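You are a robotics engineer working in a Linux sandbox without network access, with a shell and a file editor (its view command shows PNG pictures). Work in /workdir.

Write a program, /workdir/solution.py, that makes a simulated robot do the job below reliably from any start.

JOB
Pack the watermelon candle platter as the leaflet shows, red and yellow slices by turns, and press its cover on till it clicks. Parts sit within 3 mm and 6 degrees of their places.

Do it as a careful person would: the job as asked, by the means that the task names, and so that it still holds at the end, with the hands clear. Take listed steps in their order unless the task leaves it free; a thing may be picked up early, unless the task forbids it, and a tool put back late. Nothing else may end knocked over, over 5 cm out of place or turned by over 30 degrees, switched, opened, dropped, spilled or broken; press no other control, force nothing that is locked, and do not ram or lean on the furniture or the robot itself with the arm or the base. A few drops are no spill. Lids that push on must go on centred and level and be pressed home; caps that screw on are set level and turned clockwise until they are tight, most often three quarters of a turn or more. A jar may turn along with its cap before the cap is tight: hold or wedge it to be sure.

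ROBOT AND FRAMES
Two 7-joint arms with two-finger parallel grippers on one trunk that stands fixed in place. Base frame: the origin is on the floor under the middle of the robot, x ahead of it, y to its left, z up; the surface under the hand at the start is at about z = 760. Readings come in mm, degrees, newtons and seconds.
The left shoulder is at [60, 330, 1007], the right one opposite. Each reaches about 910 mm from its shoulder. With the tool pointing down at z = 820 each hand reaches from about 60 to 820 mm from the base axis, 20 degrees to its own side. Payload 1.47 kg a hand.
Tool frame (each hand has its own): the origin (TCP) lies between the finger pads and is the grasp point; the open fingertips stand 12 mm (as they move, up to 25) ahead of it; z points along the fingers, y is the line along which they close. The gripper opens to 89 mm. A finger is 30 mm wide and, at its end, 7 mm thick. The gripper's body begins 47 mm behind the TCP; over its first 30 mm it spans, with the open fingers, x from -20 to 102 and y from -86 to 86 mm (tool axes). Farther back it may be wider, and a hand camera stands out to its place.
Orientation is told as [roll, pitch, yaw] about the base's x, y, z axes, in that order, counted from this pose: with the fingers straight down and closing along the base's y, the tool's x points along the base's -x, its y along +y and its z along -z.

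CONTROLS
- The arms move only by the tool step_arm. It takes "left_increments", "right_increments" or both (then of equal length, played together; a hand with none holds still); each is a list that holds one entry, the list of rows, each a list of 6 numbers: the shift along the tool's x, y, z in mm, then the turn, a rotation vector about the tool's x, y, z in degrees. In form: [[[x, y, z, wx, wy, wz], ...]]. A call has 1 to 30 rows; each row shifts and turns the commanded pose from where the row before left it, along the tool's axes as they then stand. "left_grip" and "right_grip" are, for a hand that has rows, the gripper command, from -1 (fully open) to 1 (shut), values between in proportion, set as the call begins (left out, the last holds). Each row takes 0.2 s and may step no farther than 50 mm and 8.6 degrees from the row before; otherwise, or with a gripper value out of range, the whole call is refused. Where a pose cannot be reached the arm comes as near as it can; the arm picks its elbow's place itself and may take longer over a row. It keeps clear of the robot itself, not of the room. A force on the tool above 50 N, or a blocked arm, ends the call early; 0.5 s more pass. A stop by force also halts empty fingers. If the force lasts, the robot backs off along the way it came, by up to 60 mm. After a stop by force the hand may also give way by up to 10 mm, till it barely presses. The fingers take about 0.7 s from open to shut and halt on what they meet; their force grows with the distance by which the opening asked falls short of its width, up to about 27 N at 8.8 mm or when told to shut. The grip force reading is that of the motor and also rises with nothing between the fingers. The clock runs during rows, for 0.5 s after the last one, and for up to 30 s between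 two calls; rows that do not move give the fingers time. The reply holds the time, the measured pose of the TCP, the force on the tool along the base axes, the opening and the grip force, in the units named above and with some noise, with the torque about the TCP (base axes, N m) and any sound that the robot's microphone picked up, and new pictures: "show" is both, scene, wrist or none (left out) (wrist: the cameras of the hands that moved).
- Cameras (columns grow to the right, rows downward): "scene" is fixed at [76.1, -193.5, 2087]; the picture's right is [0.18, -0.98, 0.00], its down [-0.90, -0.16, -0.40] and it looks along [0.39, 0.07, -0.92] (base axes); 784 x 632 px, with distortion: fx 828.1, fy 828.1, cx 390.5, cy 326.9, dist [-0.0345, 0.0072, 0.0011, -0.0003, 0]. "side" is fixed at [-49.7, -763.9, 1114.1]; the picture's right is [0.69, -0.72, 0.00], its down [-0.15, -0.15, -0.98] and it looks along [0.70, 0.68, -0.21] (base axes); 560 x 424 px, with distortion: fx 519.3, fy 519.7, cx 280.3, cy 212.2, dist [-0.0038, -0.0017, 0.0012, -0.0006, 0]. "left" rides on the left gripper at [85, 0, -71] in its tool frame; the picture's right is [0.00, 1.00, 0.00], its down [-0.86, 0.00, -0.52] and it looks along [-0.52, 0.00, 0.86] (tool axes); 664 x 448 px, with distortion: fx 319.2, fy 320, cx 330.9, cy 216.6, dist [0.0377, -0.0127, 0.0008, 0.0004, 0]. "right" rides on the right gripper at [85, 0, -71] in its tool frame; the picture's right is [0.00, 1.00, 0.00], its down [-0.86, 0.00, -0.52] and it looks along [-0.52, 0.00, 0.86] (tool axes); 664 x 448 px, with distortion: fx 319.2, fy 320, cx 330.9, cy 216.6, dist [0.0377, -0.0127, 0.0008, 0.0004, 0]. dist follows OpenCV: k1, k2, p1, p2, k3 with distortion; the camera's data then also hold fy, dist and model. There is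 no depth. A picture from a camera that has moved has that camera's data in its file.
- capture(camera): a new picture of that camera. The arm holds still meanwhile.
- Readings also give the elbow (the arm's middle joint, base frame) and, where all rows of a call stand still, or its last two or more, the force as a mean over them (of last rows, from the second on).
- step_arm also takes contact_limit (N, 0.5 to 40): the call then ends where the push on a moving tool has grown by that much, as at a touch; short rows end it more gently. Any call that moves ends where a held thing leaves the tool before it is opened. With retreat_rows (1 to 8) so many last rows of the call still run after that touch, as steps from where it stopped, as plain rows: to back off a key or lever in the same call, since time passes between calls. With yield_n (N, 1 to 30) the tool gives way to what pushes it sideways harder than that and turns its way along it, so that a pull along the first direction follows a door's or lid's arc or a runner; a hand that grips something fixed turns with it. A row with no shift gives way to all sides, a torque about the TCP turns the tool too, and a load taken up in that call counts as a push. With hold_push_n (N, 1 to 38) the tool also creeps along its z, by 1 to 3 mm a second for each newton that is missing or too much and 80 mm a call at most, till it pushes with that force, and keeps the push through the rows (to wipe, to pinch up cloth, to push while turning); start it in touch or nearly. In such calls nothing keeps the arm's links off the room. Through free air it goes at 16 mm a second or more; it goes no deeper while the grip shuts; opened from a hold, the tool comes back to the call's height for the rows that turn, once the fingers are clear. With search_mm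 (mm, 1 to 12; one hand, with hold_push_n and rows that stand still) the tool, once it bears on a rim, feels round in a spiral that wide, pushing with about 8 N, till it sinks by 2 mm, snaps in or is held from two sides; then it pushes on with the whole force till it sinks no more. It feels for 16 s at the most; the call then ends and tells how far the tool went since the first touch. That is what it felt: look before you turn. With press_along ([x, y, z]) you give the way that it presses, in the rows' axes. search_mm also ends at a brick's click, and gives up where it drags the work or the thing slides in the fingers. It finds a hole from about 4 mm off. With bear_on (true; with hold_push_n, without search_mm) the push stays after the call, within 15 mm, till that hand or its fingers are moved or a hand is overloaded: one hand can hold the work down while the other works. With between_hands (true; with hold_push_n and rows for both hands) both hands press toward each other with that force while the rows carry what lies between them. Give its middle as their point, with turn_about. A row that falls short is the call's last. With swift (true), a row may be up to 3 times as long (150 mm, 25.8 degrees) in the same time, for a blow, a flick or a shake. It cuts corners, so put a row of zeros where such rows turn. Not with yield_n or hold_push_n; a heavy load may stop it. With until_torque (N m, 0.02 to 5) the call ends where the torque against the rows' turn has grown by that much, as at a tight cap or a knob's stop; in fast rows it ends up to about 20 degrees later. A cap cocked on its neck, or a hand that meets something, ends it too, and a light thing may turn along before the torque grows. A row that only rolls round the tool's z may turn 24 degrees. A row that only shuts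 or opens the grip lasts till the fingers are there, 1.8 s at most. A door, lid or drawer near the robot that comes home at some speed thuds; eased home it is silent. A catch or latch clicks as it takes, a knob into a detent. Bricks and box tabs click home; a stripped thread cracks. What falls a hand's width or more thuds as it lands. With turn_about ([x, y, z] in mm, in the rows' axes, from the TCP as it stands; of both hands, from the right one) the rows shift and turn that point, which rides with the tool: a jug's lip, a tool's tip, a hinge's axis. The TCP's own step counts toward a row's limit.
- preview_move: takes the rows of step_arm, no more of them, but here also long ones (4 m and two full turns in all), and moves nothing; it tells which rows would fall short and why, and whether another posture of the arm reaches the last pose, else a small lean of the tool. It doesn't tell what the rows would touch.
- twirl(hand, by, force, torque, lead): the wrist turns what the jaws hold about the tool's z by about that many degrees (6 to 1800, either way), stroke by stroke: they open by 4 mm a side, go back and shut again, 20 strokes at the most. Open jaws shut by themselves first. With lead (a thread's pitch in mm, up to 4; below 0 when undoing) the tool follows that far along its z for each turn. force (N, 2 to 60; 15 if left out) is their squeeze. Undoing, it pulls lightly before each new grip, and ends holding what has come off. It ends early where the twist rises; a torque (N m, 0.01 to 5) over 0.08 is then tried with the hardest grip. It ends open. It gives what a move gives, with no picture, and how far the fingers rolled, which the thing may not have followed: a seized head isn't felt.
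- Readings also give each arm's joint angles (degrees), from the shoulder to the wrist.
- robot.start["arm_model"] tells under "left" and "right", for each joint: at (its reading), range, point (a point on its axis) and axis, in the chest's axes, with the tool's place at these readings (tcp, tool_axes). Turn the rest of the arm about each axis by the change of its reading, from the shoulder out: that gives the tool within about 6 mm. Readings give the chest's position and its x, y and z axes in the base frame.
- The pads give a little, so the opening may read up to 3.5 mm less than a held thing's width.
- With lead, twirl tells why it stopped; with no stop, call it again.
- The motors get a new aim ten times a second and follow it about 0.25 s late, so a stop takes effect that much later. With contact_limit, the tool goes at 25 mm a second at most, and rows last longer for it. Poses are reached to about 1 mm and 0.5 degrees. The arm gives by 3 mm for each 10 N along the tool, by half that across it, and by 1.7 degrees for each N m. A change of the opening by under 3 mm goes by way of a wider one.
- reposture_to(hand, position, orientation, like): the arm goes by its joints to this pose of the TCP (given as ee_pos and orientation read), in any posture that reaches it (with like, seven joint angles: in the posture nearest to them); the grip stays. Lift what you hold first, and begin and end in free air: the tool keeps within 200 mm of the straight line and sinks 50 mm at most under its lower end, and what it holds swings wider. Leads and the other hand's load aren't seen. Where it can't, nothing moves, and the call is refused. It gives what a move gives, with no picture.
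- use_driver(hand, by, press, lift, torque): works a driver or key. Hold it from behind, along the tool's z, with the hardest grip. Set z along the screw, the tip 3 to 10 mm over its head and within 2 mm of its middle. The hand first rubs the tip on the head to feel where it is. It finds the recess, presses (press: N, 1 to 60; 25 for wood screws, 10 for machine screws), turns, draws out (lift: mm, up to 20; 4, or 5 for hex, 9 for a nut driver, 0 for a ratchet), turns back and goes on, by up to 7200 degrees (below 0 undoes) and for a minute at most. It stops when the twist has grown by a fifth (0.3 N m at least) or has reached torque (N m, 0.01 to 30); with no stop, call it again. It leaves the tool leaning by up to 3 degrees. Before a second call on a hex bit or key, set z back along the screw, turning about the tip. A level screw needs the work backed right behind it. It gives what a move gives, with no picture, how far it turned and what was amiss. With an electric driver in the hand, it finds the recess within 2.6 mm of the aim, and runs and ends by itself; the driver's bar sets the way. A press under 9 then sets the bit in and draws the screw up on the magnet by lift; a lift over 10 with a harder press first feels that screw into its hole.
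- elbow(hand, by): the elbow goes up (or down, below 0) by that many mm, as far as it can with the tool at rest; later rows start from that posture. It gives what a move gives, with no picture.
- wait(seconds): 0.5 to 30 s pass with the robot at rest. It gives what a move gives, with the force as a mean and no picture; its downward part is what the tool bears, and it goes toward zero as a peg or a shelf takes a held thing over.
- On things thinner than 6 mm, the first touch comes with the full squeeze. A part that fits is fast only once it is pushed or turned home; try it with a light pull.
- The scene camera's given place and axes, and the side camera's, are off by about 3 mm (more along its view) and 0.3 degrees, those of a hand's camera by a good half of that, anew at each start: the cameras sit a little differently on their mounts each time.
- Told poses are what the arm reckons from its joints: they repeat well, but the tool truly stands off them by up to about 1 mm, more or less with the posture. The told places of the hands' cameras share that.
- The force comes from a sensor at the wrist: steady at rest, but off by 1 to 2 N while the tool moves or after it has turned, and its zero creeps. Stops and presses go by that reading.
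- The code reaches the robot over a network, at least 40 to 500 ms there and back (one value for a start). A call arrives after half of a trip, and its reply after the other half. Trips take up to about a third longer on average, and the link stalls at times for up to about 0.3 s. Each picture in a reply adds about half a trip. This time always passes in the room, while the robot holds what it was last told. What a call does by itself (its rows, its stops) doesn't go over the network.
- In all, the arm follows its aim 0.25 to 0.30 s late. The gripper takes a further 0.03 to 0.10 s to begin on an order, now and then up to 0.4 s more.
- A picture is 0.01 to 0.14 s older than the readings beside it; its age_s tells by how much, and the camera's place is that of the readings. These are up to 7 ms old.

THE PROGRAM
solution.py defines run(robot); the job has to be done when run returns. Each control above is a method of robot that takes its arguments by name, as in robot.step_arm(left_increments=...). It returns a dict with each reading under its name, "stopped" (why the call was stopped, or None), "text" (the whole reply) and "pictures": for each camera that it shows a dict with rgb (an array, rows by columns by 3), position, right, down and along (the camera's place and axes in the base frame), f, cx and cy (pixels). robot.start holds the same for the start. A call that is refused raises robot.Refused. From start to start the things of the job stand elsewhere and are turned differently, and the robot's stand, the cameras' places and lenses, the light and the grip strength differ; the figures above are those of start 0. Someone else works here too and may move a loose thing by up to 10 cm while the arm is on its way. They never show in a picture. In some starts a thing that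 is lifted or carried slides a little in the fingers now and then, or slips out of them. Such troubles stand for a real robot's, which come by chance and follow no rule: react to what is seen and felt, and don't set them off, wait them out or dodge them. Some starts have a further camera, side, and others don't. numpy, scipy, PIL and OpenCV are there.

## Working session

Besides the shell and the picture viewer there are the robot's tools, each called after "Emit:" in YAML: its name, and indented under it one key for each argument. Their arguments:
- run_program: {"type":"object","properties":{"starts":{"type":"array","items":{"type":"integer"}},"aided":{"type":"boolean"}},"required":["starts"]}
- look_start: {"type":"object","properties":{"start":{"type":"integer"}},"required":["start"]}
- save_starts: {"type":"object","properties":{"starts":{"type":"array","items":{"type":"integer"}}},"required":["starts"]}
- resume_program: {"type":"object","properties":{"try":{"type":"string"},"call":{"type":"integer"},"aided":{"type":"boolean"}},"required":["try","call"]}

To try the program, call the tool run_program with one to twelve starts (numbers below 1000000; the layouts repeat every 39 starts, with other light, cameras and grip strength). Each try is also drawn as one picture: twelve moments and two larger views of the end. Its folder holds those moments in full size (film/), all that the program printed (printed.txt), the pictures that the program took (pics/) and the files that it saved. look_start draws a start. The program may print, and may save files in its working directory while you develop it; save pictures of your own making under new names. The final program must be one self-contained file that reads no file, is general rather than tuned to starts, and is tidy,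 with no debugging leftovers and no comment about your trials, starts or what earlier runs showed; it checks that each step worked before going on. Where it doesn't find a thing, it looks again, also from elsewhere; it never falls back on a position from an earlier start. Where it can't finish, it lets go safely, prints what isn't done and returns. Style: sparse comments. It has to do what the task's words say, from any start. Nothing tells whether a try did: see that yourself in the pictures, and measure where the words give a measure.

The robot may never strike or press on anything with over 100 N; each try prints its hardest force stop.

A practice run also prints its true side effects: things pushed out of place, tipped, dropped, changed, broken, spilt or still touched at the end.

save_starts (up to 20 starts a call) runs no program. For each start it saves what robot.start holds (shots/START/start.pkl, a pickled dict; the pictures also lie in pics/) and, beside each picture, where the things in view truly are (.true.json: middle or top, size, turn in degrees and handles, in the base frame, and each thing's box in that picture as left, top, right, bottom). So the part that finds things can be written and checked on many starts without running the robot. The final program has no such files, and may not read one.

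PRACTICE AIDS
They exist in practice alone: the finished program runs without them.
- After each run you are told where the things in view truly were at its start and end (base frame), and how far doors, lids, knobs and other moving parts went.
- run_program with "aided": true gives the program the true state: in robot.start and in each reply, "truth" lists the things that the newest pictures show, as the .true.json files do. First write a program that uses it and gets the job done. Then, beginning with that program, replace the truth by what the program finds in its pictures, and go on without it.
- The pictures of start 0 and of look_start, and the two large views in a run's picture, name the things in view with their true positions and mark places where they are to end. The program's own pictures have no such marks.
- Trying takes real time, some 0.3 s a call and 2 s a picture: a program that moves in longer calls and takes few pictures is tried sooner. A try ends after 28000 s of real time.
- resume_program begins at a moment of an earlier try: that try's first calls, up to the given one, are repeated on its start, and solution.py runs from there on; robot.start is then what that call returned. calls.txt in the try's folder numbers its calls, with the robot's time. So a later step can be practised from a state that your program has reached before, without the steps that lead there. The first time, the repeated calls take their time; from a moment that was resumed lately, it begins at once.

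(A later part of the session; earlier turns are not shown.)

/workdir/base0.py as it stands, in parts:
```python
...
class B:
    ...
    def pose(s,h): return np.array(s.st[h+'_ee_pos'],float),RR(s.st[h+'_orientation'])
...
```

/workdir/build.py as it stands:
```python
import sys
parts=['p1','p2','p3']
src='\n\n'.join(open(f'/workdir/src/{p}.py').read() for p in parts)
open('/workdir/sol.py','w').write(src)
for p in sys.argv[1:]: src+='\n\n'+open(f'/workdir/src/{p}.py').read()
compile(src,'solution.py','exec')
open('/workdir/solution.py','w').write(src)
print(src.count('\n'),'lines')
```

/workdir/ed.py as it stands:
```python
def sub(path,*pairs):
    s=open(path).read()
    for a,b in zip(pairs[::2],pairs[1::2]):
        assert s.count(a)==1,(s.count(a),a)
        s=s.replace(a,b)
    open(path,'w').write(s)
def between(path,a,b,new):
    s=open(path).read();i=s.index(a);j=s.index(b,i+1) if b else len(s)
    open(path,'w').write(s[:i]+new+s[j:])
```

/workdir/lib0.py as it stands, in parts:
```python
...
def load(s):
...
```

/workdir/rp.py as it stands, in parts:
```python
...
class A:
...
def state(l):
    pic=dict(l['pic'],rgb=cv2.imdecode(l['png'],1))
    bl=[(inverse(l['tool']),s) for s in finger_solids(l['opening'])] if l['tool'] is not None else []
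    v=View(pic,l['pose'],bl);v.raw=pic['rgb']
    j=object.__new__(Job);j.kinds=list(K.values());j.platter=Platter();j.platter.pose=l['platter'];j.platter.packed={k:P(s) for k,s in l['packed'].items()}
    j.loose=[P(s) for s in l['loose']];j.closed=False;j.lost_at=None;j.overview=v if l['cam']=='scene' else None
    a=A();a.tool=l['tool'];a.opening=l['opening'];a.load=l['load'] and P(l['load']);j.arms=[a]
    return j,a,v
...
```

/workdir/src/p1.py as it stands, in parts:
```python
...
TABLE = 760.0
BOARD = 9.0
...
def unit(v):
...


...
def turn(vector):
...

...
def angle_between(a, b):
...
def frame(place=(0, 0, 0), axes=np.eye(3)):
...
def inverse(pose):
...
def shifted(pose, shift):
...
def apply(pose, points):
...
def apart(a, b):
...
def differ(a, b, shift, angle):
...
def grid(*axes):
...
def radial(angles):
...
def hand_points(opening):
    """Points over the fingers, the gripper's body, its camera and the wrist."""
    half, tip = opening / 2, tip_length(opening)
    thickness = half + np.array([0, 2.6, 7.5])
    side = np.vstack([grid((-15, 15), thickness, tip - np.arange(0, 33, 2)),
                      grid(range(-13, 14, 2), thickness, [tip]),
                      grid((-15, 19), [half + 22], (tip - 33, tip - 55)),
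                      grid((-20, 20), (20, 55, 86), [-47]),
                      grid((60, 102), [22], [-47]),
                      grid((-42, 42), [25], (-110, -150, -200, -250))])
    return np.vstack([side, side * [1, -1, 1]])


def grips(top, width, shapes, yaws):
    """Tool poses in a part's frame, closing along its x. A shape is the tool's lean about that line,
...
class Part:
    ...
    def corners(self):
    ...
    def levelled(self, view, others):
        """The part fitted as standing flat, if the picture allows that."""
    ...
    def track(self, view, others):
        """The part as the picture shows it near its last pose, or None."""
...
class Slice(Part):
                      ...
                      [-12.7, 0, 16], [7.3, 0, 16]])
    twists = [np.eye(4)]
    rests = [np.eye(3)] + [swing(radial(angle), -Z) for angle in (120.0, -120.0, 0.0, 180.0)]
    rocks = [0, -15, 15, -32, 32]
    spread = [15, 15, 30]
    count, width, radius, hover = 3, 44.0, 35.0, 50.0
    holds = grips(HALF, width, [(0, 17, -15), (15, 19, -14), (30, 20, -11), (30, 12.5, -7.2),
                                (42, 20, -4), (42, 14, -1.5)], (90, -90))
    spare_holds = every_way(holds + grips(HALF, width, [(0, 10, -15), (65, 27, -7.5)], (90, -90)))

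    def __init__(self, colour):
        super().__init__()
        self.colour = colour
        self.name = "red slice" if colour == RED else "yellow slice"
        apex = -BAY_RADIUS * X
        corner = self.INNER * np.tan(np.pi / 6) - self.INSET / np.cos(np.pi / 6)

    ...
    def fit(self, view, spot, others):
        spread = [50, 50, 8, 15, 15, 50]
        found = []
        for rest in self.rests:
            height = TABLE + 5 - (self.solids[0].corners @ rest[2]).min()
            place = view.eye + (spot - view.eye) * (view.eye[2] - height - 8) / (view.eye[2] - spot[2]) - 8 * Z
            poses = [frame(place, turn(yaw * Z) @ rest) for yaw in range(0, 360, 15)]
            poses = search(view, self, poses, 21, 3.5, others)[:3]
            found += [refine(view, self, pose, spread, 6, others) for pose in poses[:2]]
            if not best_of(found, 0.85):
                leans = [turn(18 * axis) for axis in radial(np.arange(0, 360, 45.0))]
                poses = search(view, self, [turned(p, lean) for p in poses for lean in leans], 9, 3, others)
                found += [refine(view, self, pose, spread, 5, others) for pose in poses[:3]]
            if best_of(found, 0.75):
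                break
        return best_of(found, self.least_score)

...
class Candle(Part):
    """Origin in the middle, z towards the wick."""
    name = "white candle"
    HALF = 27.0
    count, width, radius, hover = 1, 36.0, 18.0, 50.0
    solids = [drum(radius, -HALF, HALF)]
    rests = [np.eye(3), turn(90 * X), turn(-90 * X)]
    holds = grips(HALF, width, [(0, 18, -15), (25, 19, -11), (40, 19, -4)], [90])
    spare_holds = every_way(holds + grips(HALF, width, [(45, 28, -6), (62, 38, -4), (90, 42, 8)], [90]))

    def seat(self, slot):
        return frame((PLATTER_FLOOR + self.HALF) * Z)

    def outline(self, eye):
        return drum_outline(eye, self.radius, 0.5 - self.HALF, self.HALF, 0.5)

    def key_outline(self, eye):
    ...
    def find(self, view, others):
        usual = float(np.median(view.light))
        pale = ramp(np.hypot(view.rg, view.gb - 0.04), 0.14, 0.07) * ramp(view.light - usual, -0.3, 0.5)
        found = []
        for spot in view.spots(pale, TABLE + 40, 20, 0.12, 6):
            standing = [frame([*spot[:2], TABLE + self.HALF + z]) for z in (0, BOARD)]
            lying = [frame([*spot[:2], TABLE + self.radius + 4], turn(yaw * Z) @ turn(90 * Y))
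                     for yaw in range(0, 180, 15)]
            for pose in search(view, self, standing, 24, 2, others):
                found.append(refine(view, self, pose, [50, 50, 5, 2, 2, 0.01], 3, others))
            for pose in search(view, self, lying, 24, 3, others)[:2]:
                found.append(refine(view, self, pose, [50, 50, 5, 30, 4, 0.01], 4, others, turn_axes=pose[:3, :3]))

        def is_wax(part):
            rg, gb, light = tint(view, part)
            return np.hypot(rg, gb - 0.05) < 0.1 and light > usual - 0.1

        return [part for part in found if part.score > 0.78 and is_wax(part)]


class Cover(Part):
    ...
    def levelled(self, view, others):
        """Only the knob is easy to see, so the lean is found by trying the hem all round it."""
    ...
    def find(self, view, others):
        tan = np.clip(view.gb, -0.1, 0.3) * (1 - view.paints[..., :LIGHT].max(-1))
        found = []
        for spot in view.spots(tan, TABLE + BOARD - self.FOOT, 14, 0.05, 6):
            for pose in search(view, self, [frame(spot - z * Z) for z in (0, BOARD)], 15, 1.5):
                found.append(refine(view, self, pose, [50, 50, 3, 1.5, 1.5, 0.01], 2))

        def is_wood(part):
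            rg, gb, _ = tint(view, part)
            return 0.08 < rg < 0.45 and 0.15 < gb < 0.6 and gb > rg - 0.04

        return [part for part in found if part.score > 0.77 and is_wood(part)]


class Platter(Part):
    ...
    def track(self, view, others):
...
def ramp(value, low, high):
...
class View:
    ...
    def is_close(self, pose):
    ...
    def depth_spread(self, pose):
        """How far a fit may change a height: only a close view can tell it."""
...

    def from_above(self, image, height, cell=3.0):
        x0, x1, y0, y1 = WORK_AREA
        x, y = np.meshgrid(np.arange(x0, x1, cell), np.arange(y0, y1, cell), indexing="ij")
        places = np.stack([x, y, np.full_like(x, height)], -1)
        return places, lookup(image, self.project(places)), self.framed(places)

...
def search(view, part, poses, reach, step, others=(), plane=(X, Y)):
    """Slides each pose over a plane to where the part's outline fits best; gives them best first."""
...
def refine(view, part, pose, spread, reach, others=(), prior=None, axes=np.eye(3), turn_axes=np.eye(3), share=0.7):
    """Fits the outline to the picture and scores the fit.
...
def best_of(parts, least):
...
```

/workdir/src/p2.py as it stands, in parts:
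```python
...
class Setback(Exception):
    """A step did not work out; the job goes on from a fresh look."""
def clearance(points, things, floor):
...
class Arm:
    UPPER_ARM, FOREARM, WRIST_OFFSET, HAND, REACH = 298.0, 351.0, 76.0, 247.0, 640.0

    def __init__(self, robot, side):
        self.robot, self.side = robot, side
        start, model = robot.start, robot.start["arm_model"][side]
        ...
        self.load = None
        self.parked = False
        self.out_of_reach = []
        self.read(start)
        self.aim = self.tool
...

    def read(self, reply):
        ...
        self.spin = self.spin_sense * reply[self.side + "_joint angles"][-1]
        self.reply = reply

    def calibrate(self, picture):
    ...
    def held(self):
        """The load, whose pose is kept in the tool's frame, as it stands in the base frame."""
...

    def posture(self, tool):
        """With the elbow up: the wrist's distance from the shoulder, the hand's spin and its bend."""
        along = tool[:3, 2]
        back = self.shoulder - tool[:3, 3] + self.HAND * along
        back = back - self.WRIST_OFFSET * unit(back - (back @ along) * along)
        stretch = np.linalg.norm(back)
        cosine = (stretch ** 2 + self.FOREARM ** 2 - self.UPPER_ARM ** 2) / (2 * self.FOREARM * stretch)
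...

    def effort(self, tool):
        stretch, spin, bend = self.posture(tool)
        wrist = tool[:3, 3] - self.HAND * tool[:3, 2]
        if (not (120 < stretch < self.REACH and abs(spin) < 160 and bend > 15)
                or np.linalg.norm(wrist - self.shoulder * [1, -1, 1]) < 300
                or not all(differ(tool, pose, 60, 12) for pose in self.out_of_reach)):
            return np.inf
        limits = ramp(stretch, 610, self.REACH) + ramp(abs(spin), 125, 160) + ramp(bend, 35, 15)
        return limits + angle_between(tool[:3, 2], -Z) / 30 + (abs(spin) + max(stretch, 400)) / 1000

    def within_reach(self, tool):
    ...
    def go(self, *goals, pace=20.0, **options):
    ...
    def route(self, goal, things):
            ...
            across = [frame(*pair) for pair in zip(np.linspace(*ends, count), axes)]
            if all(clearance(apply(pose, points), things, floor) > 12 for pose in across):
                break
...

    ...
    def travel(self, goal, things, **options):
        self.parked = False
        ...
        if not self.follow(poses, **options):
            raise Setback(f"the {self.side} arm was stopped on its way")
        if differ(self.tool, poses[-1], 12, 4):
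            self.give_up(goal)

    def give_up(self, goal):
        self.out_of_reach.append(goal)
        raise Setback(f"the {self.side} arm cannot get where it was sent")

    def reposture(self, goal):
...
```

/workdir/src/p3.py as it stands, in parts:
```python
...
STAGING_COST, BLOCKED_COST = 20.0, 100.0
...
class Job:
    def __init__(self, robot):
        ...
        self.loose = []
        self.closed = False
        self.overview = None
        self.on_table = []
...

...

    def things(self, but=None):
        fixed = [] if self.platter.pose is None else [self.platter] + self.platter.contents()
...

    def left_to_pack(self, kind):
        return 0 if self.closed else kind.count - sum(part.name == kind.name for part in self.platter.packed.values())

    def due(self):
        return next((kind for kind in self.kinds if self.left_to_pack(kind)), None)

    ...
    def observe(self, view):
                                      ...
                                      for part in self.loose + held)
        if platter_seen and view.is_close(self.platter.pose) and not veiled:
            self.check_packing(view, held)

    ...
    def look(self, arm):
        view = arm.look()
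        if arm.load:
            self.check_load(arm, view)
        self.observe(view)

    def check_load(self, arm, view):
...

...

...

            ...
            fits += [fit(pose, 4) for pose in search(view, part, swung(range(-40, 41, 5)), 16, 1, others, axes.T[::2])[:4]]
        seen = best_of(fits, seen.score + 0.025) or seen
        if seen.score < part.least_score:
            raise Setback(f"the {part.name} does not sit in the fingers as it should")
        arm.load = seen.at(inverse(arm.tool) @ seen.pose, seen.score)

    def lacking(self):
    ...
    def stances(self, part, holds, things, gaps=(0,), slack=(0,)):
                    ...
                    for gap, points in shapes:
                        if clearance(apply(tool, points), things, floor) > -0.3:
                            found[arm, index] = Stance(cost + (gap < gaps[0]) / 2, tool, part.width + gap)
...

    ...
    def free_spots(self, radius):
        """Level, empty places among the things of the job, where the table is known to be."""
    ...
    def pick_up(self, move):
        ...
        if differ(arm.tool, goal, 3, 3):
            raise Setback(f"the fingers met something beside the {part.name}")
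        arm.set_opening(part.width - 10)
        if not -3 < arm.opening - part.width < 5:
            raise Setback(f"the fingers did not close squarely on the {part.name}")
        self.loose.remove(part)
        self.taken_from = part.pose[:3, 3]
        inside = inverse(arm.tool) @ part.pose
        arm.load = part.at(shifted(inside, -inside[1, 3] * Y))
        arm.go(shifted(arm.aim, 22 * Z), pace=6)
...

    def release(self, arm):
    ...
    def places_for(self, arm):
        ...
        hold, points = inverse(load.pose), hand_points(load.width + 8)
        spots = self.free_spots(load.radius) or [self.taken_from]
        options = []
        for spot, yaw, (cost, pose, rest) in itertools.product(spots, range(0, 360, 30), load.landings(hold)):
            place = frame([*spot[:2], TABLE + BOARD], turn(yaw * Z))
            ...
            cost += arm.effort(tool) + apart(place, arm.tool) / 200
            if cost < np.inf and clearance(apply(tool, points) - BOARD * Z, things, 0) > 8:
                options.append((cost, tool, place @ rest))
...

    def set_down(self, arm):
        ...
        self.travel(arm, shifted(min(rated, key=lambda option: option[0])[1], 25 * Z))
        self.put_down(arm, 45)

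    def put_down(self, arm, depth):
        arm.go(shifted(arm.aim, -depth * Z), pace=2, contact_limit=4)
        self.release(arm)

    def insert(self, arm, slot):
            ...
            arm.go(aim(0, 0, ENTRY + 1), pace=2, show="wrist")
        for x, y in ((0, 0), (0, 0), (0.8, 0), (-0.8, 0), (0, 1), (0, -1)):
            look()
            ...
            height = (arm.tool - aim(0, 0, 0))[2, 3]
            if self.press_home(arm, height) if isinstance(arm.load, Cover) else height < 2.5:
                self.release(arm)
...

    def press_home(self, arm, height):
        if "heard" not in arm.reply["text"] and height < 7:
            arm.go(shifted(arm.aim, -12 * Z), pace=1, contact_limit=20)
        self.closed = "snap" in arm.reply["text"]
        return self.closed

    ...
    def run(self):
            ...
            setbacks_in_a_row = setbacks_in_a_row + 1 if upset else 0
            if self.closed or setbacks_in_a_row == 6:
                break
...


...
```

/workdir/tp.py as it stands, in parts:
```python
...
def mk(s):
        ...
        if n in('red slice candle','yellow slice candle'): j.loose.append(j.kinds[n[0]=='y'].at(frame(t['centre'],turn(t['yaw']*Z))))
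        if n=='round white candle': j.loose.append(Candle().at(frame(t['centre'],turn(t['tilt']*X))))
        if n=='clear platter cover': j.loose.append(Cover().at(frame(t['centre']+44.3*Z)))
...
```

View /workdir/v/a.png

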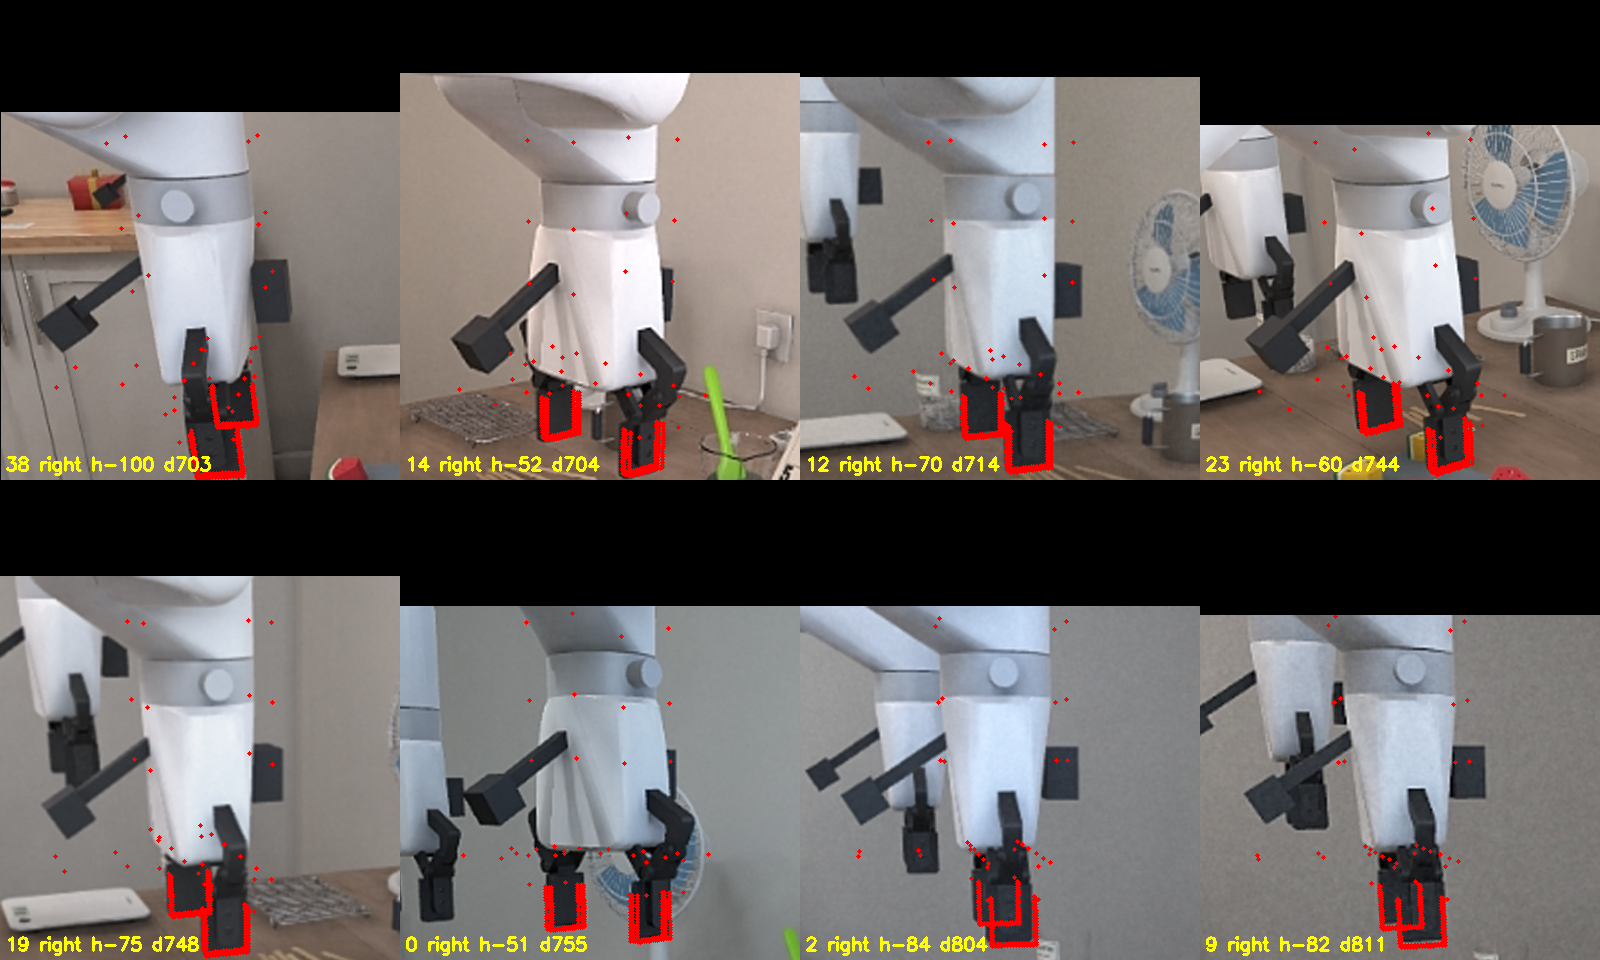

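```bash
cd /workdir && export OMP_NUM_THREADS=1 OPENBLAS_NUM_THREADS=1 && cat > e1.py <<'E'
from ed import *
sub('src/p1.py',
'''    """Points over the fingers, the gripper's body, its camera and the wrist."""''',
'''    """Points over the fingers, the gripper's body, its camera, the box on its back and its flange."""''',
'''                      grid((60, 102), [22], [-47]),
                      grid((-42, 42), [25], (-110, -150, -200, -250))])''',
'''                      [[80, 14, -80], [98, 14, -66], [118, 14, -85]],
                      grid([-58], (0, 18), (-82, -102, -122)),
                      (48 * radial(np.arange(0, 181, 30.0)) - grid([0], [0], range(100, 251, 25))[:, None]).reshape(-1, 3)])''',
'''grips(HALF, width, [(0, 10, -15), (65, 27, -7.5)], (90, -90))''',
'''grips(HALF, width, [(0, 10, -15), (55, 25, -6)], (90, -90))''',
'''[(45, 28, -6), (62, 38, -4), (90, 42, 8)]''','''[(45, 28, -6), (90, 42, 8)]''',
)
sub('src/p2.py',
'''        self.out_of_reach = []
''','''        self.failures = []
        self.heard_snap = False
''',
'''        self.reply = reply
''','''        self.heard_snap |= "snap" in reply["text"]
        self.reply = reply
''',
'''        along = tool[:3, 2]
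        back = self.shoulder - tool[:3, 3] + self.HAND * along
        back = back - self.WRIST_OFFSET * unit(back - (back @ along) * along)
''','''        back = self.shoulder - self.wrist(tool)
''',
'''    def posture(self, tool):''','''    def wrist(self, tool):
        along = tool[:3, 2]
        back = self.shoulder - tool[:3, 3]
        return tool[:3, 3] - self.HAND * along + self.WRIST_OFFSET * unit(back - (back @ along) * along)

    def room(self, tool, points, things, floor):
        """How far these points of the hand, and the wrist, stay clear of the things and the floor."""
        return min(clearance(apply(tool, points), things, floor),
                   clearance(self.wrist(tool)[None], things, floor) - self.WRIST_RADIUS)

    def posture(self, tool):''',
'''WRIST_OFFSET, HAND, REACH = 298.0, 351.0, 76.0, 247.0, 640.0''','''WRIST_OFFSET, WRIST_RADIUS, HAND, REACH = 298.0, 351.0, 76.0, 75.0, 247.0, 640.0''',
'''        wrist = tool[:3, 3] - self.HAND * tool[:3, 2]
        if (not (120 < stretch < self.REACH and abs(spin) < 160 and bend > 15)
                or np.linalg.norm(wrist - self.shoulder * [1, -1, 1]) < 300
                or not all(differ(tool, pose, 60, 12) for pose in self.out_of_reach)):
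            return np.inf
        limits = ramp(stretch, 610, self.REACH) + ramp(abs(spin), 125, 160) + ramp(bend, 35, 15)
        return limits + angle_between(tool[:3, 2], -Z) / 30 + (abs(spin) + max(stretch, 400)) / 1000
''','''        from_other_arm = np.linalg.norm(apply(tool, -self.HAND * Z) - self.shoulder * [1, -1, 1])
        if not (120 < stretch < self.REACH and abs(spin) < 160 and bend > 15 and from_other_arm > 300):
            return np.inf
        limits = ramp(stretch, 610, self.REACH) + ramp(abs(spin), 125, 160) + ramp(bend, 35, 15)
        failures = sum(not differ(tool, pose, 60, 12) for pose in self.failures)
        return 12 * failures + limits + angle_between(tool[:3, 2], -Z) / 30 + (abs(spin) + max(stretch, 400)) / 1000
''',
'''all(clearance(apply(pose, points), things, floor) > 12 for pose in across)''','''all(self.room(pose, points, things, floor) > 12 for pose in across)''',
'''            raise Setback(f"the {self.side} arm was stopped on its way")
''','''            self.give_up(goal, "was stopped on its way")
''',
'''    def give_up(self, goal):
        self.out_of_reach.append(goal)
        raise Setback(f"the {self.side} arm cannot get where it was sent")
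''','''    def give_up(self, goal, why="cannot get where it was sent"):
        self.failures.append(goal)
        raise Setback(f"the {self.side} hand {why}")
''',
)
sub('src/p3.py',
'''if clearance(apply(tool, points), things, floor) > -0.3:''','''if arm.room(tool, points, things, floor) > -0.3:''',
'''            raise Setback(f"the fingers met something beside the {part.name}")''','''            arm.give_up(goal, f"met something beside the {part.name}")''',
'''            raise Setback(f"the fingers did not close squarely on the {part.name}")''','''            arm.give_up(goal, f"did not close squarely on the {part.name}")''',
'''        self.taken_from = part.pose[:3, 3]
        inside = inverse(arm.tool) @ part.pose
''','''        self.taken_from = goal
        inside = max((inverse(arm.tool) @ part.pose @ twist for twist in part.twists),
                     key=lambda pose: np.trace(pose @ move.hold))
''',
'''        spots = self.free_spots(load.radius) or [self.taken_from]
        options = []
''','''        spots = self.free_spots(max(load.radius, 35))
        options = [(STAGING_COST, self.taken_from, self.taken_from @ load.pose)]
''',
'''clearance(apply(tool, points) - BOARD * Z, things, 0) > 8:''','''arm.room(shifted(tool, -BOARD * Z), points, things, TABLE - BOARD) > 8:''',
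'''        self.put_down(arm, 45)

    def put_down(self, arm, depth):
        arm.go(shifted(arm.aim, -depth * Z), pace=2, contact_limit=4)
        self.release(arm)
''','''        self.put_down(arm)

    def put_down(self, arm):
        goal = shifted(arm.aim, (TABLE - 6 - arm.held().corners()[:, 2].min()) * Z)
        if arm.go(goal, pace=2, contact_limit=4) and differ(arm.tool, goal, 12, 8):
            arm.give_up(goal)
        self.release(arm)
''',
'''            if arm.load:
                self.put_down(arm, arm.held().corners()[:, 2].min() - TABLE + 3)
''','''            if arm.load:
                self.put_down(arm)
''',
'''        seen = best_of(fits, seen.score + 0.025) or seen
        if seen.score < part.least_score:
''','''        seen = best_of(fits, seen.score + 0.025) or seen
        if seen.score < 0.7:
            seen = best_of(filter(None, [seen.track(view, others)]), seen.score + 0.1) or seen
        if seen.score < part.least_score:
''',
'''        for x, y in ((0, 0), (0, 0), (0.8, 0), (-0.8, 0), (0, 1), (0, -1)):''','''        for tries, (x, y) in enumerate([(0, 0), (0, 0), (0.8, 0), (-0.8, 0), (0, 1), (0, -1)]):''',
'''else height < 2.5:''','''else height < (5 if tries else 2.5):''',
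'''        if "heard" not in arm.reply["text"] and height < 7:
            arm.go(shifted(arm.aim, -12 * Z), pace=1, contact_limit=20)
        self.closed = "snap" in arm.reply["text"]
''','''        if not arm.heard_snap and height < 7:
            arm.go(shifted(arm.aim, -12 * Z), pace=1, contact_limit=20)
        self.closed = arm.heard_snap
''',
)
E
python3 e1.py && python3 build.py dev && grep -h "heard" runs/0{08,09,10}*/log.txt | grep -o "heard: [a-z ,]*" | sort | uniq -c; grep -h -B3 -A6 "snap" runs/010_start{4,42}/log.txt | grep -v truth | cut -c1-260; python3 - <<'E'
from lib0 import load
print(load(0)[0].keys())
E
```

```text
1522 lines
     10 heard: snap
      1 heard: thud
   packed 5 [-0.2 -0.3  0.  -0.  -0.   1.4] s0.98 | 3 [-0.3  0.4  0.   0.   0.   2.5] s0.86 | 1 [-0.3  0.8  0.   0.  -0.   0.7] s0.93 | 2 [ 0.3  0.5  0.   0.  -0.  -0.1] s0.93 | 0 [ 0.4  0.1  0.  -0.  -0.   0.4] s0.89 | 4 [-0.4  0.6  0.  -0.  -0.   0.5] s0.91 
  #196 step r n12 [688.8, -81.9, 871.0] [2.7, 3.6, -176.3] F [-0.7, 0.1, 1.0] w 27.6 q [-31.  69.  33.] t 359.4 
  #197 step r n13 [688.3, -81.9, 869.8] [2.7, 3.8, -176.3] F [-8.8, -3.1, 15.7] w 27.6 q [-31.  69.  34.] t 362.6 ['heard: snap']
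RELEASE
  #198 step r n1 [688.3, -81.9, 869.8] [2.7, 3.8, -176.3] F [-7.5, -2.5, 13.0] w 27.6 q [-31.  68.  34.] t 363.5 
  #199 step r n1 [688.3, -82.0, 869.8] [2.7, 3.7, -176.3] F [0.0, 0.2, 0.2] w 35.7 q [-31.  69.  33.] t 365.9 
  #200 step r n4 [688.1, -81.9, 891.2] [2.6, 3.7, -176.3] F [-0.1, 0.0, 0.0] w 35.7 q [-30.  71.  33.] t 367.4 
  #201 step r n4 [687.0, -81.1, 928.0] [2.7, 3.6, -176.3] F [-0.2, 0.0, 0.1] w 88.8 q [-29.  76.  32.] t 368.8 
LOOK 61 (#201) 0.3s pla [690.9 -82.5 759.8] y-26.5 t0.0 s0.68
--
   packed 0 [-0.5  1.1  0.   0.   0.  -1.1] s0.97 | 4 [ 0.2  0.6  0.  -0.  -0.  -0. ] s0.90 | 2 [ 0.3  0.3 -0.  -0.   0.   0.5] s0.89 | 1 [ 0.3 -0.2  0.   0.  -0.  -0.8] s0.92 | 3 [ 0.4 -0.7  0.  -0.   0.  -0.5] s0.89 | 5 [-0.2 -0.1  0.  -0.   0.  -0.2] s0.90 
  #159 step r n10 [658.8, 30.7, 871.0] [0.0, 0.7, -151.7] F [-0.6, -0.2, -0.1] w 27.5 q [-8. 74.  6.] t 281.0 
  #160 step r n13 [658.4, 30.2, 869.7] [0.0, 0.8, -151.7] F [-6.8, -4.1, 14.3] w 27.5 q [-8. 74.  6.] t 284.2 ['heard: snap']
RELEASE
  #161 step r n1 [658.4, 30.2, 869.7] [0.0, 0.8, -151.7] F [-4.9, -3.0, 10.5] w 27.5 q [-8. 74.  6.] t 285.0 
  #162 step r n1 [658.4, 30.2, 869.6] [0.0, 0.8, -151.7] F [0.3, 0.2, -0.1] w 35.5 q [-8. 73.  6.] t 287.2 
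  #163 step r n4 [658.6, 30.8, 890.9] [0.0, 0.8, -151.6] F [0.0, 0.1, -0.8] w 35.5 q [-8. 77.  6.] t 288.6 
  #164 step r n4 [658.5, 30.9, 927.9] [0.2, 0.5, -151.6] F [0.2, 0.1, 0.0] w 89.0 q [-8. 85.  5.] t 290.0 
LOOK 47 (#164) 0.2s pla [659.1  30.7 760.1] y-1.3 t0.0 s0.63
dict_keys(['stopped', 'text', 'time', 'left_ee_pos', 'left_orientation', 'left_force', 'left_moment', 'left_width', 'left_finger_force', 'left_joint angles', 'left_elbow', 'right_ee_pos', 'right_orientation', 'right_force', 'right_moment', 'right_width', 'right_finger_force', 'right_joint angles', 'right_elbow', 'chest position', 'chest axes', 'pictures', 'arm_model'])
```

```bash
cd /workdir && export OMP_NUM_THREADS=1 OPENBLAS_NUM_THREADS=1 && cat > e1.py <<'E'
from ed import *
sub('src/p1.py',
'''        for rest in self.rests:
            height = TABLE + 5 - (self.solids[0].corners @ rest[2]).min()
            place = view.eye + (spot - view.eye) * (view.eye[2] - height - 8) / (view.eye[2] - spot[2]) - 8 * Z
''','''        for rest, floor in itertools.product(self.rests, view.floors(spot, others, [TABLE + 5])):
            place = view.towards(spot, floor + 8 - (self.solids[0].corners @ rest[2]).min()) - 8 * Z
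''',
'''            standing = [frame([*spot[:2], TABLE + self.HALF + z]) for z in (0, BOARD)]
            lying = [frame([*spot[:2], TABLE + self.radius + 4], turn(yaw * Z) @ turn(90 * Y))
                     for yaw in range(0, 180, 15)]
''','''            floors = view.floors(spot, others)
            standing = [frame(view.towards(spot, floor + self.HALF + 9) - 9 * Z) for floor in floors]
            lying = [frame(view.towards(spot, floor + self.radius), turn(yaw * Z) @ turn(90 * Y))
                     for yaw in range(0, 180, 15) for floor in floors]
''',
'''            for pose in search(view, self, [frame(spot - z * Z) for z in (0, BOARD)], 15, 1.5):
                found.append(refine(view, self, pose, [50, 50, 3, 1.5, 1.5, 0.01], 2))
''','''            poses = [frame(view.towards(spot, floor - self.FOOT)) for floor in view.floors(spot, others)]
            for pose in search(view, self, poses, 15, 1.5)[:2]:
                seen = refine(view, self, pose, [50, 50, max(view.depth_spread(pose), 3), 1.5, 1.5, 0.01], 2)
                found.append(seen.levelled(view, others) if view.is_close(pose) and seen.score > 0.4 else seen)
''',
'''        return [part for part in found if part.score > 0.77 and is_wood(part)]''',
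'''        return [part for part in found if part.score > (0.62 if view.is_close(part.pose) else 0.77) and is_wood(part)]''',
'''    def from_above(self''','''    def towards(self, spot, height):
        """The point at this height on the line of sight through a spot."""
        return self.eye + (spot - self.eye) * (self.eye[2] - height) / (self.eye[2] - spot[2])

    def floors(self, spot, others, usual=(TABLE, TABLE + BOARD)):
        """Heights on which a thing seen towards this spot may rest."""
        gap = min((apart(part.pose, frame(spot)) for part in others if isinstance(part, Platter)), default=np.inf)
        if self.is_close(frame(spot)) and gap < 130:
            return [*usual, TABLE + 18, TABLE + 32, TABLE + 46]
        return [TABLE + 18] if gap < 75 else usual

    def from_above(self''',
)
sub('src/p3.py',
'''        self.closed = False
''','',
'''    def things(self, but=None):''','''    def closed(self):
        return any(arm.heard_snap for arm in self.arms)

    def things(self, but=None):''',
'''        return 0 if self.closed else kind.count - sum(part.name == kind.name for part in self.platter.packed.values())
''','''        if isinstance(kind, Cover):
            return int(not self.closed())
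        return kind.count - sum(part.name == kind.name for part in self.platter.packed.values())
''',
'''        self.closed = arm.heard_snap
        return self.closed
''','''        return arm.heard_snap
''',
'''        if platter_seen and view.is_close(self.platter.pose) and not veiled:''','''        if platter_seen and view.is_close(self.platter.pose) and not veiled and not self.closed():''',
'''            if self.closed or setbacks''','''            if self.closed() or setbacks''',
)
sub('rp.py','a=A();','a=A();a.heard_snap=False;','j.closed=False;','')
sub('tp.py',"frame(t['centre'],turn(t['tilt']*X))","frame(t['centre'],turn(t['yaw']*Z)@turn(t['tilt']*X))")
E
python3 e1.py && python3 build.py dev && grep -n "due()" src/p3.py; python3 tp.py '[16,37,30,4,24,38]'; cat tv.py | head -40;  (python3 tv.py 'range(0,20)' scene,right > o1.txt & python3 tv.py 'range(20,39)' scene,right > o2.txt; wait; tail -n 30 o1.txt o2.txt | cut -c1-170)
```

```text
1538 lines
70:                if self.unseen(kind) > 0 and (view is self.overview or kind is self.due()):
153:        return self.platter.pose is None or self.unseen(self.due()) > 0
230:        due = self.due()
370:            if self.due().name != name or slot not in self.free_slots(arm.load):
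401:        if self.platter.pose is None or not self.loose_of(self.due()):
402:            raise Setback(f"the {'platter' if self.platter.pose is None else self.due().name} is nowhere to be seen")
16  rL0:1.0 rL0:1.0 rL0:1.1 yL0:1.1 yL0:1.1 yR0:1.2 wR90:29.6 cR0:1.0 1.0s
37  rL0:1.1 rR0:1.5 rL15:2.5 yL0:1.1 yR0:1.3 yL0:1.4 wR45:21.9 cR0:1.1 1.2s
30  rL30:4.2 rL30:4.0 rR15:3.2 yR30:3.9 yL30:4.8 yL30:3.9 wR0:1.5 cR0:1.9 1.4s
4  rL0:2.2 rL30:4.0 rL30:3.9 yL30:3.9 yL30:4.1 yR30:4.5 wR0:1.1 cR0:1.5 1.6s
24  rL0:1.1 rL0:1.2 rL0:1.3 yL0:1.1 yL0:1.8 yL0:1.2 wL0:1.2 cR25:3.0 0.8s
38  rL0:1.1 rL0:1.8 rL15:2.4 yL0:1.3 yL0:1.8 yR30:4.1 wL0:1.3 cR25:3.1 1.4s
import sys,time,pickle
sys.path.insert(0,'src')
from lib0 import load,sheet
from p1 import *
np.set_printoptions(precision=2,suppress=True,linewidth=170)
def mkview(d,cn):
    p=d['pictures'][cn];A=Rotation.from_matrix(np.array([p['right'],p['down'],p['along']]).T).as_matrix()
    if cn in('scene','side'):return View(p,frame(p['position'],A))
    off,sc=camera_offset(p,d[cn+'_width']);tool=frame(d[cn+'_ee_pos'],A@CAMERA_AXES.T)
    if sc<.8:print('calib',cn,off@CAMERA_AXES,sc)
    return View(p,tool@frame(CAMERA_PLACE+off,CAMERA_AXES),[(inverse(tool),s) for s in finger_solids(d[cn+'_width'])])
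NM={'red slice':'red slice candle','yellow slice':'yellow slice candle','white candle':'round white candle','cover':'clear platter cover','platter':'round gift platter'}
def err(p,th):
    c=apply(p.pose,np.array([0,0,{'cover':-44.3,'platter':12}.get(p.name,0)]))
    L=[t for t in th if t['name']==NM[p.name]]
    if not L:return np.full(5,999.)
    t=min(L,key=lambda t:np.linalg.norm(c-t['centre']))
    y=np.degrees(np.arctan2(p.pose[1,0],p.pose[0,0]))
    dy=wrap(y-t.get('yaw',0),60 if p.name=='platter' else 360) if p.name not in('cover','white candle') else 0
    return np.r_[c-t['centre'],dy,tilt(p.pose)-t['tilt']]
def draw(v,parts,f=1.5):
    im=cv2.resize(v.rgb.astype(np.uint8),None,fx=f,fy=f,interpolation=cv2.INTER_CUBIC)
    for p in parts:
        if p is None:continue
        P=v.edges(p.outline,p.pose)[0]
        for u in v.project(P):cv2.circle(im,tuple((((u+.5)*f-.5)*8).astype(int)),8,(0,255,255),-1,cv2.LINE_AA,3)
        cv2.putText(im,'%.2f'%p.score,tuple((v.project(p.pose[:3,3])*f).astype(int)),0,.5,(0,0,255),2)
    return im
if __name__=='__main__':
    for s in eval(sys.argv[1]):
        d,th=load(s)
        for cn in sys.argv[2].split(','):
            t0=time.time();v=mkview(d,cn);T=[];F=[]
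            for k in (Platter(),Slice(RED),Slice(YELLOW),Candle(),Cover()):
                F+=sorted(k.find(v,F),key=lambda p:-p.score)[:3 if isinstance(k,Slice) else 1];T.append(time.time()-t0);t0=time.time()
            o=''
            for p in F:
                e=err(p,th);bad=np.hypot(*e[:2])>12 or abs(e[3])>8 or abs(e[4])>12
                o+=(' %s%d'%(p.name[0],p.score*100)+str(e.round().astype(int)) if bad else '')
            o and print(s,cn[:2],'%.1f'%sum(T),o)
==> o1.txt <==
3 sc 6.0  r76[ -4  12 -13  -1   5]
7 sc 5.5  r79[ 7  3 -6 -3 15]
9 sc 4.5  r79[  5  11 -12   1   9]
12 sc 2.3  r74[-11   8  -3   0  15]
17 sc 6.6  r79[  9  14 -12  -1   7] y89[ 4 12 -5  1  2]

==> o2.txt <==
21 sc 6.4  c80[139 -69  -8   0   2]
23 sc 5.9  r77[ 9  3 -6  3 13]
24 sc 5.1  c100[ 10 -11  -9   0   1]
28 sc 5.5  y63[ 24   3   2 -43 114]
35 sc 9.9  r78[ 5 -3 -5 -1 17]
```

```bash
cd /workdir && cat > e1.py <<'E'
from ed import *
sub('src/p3.py','if self.left_to_pack(kind)), None)','if self.left_to_pack(kind)), self.kinds[-1])')
E
python3 e1.py && python3 build.py dev
```

```text
1538 lines
```

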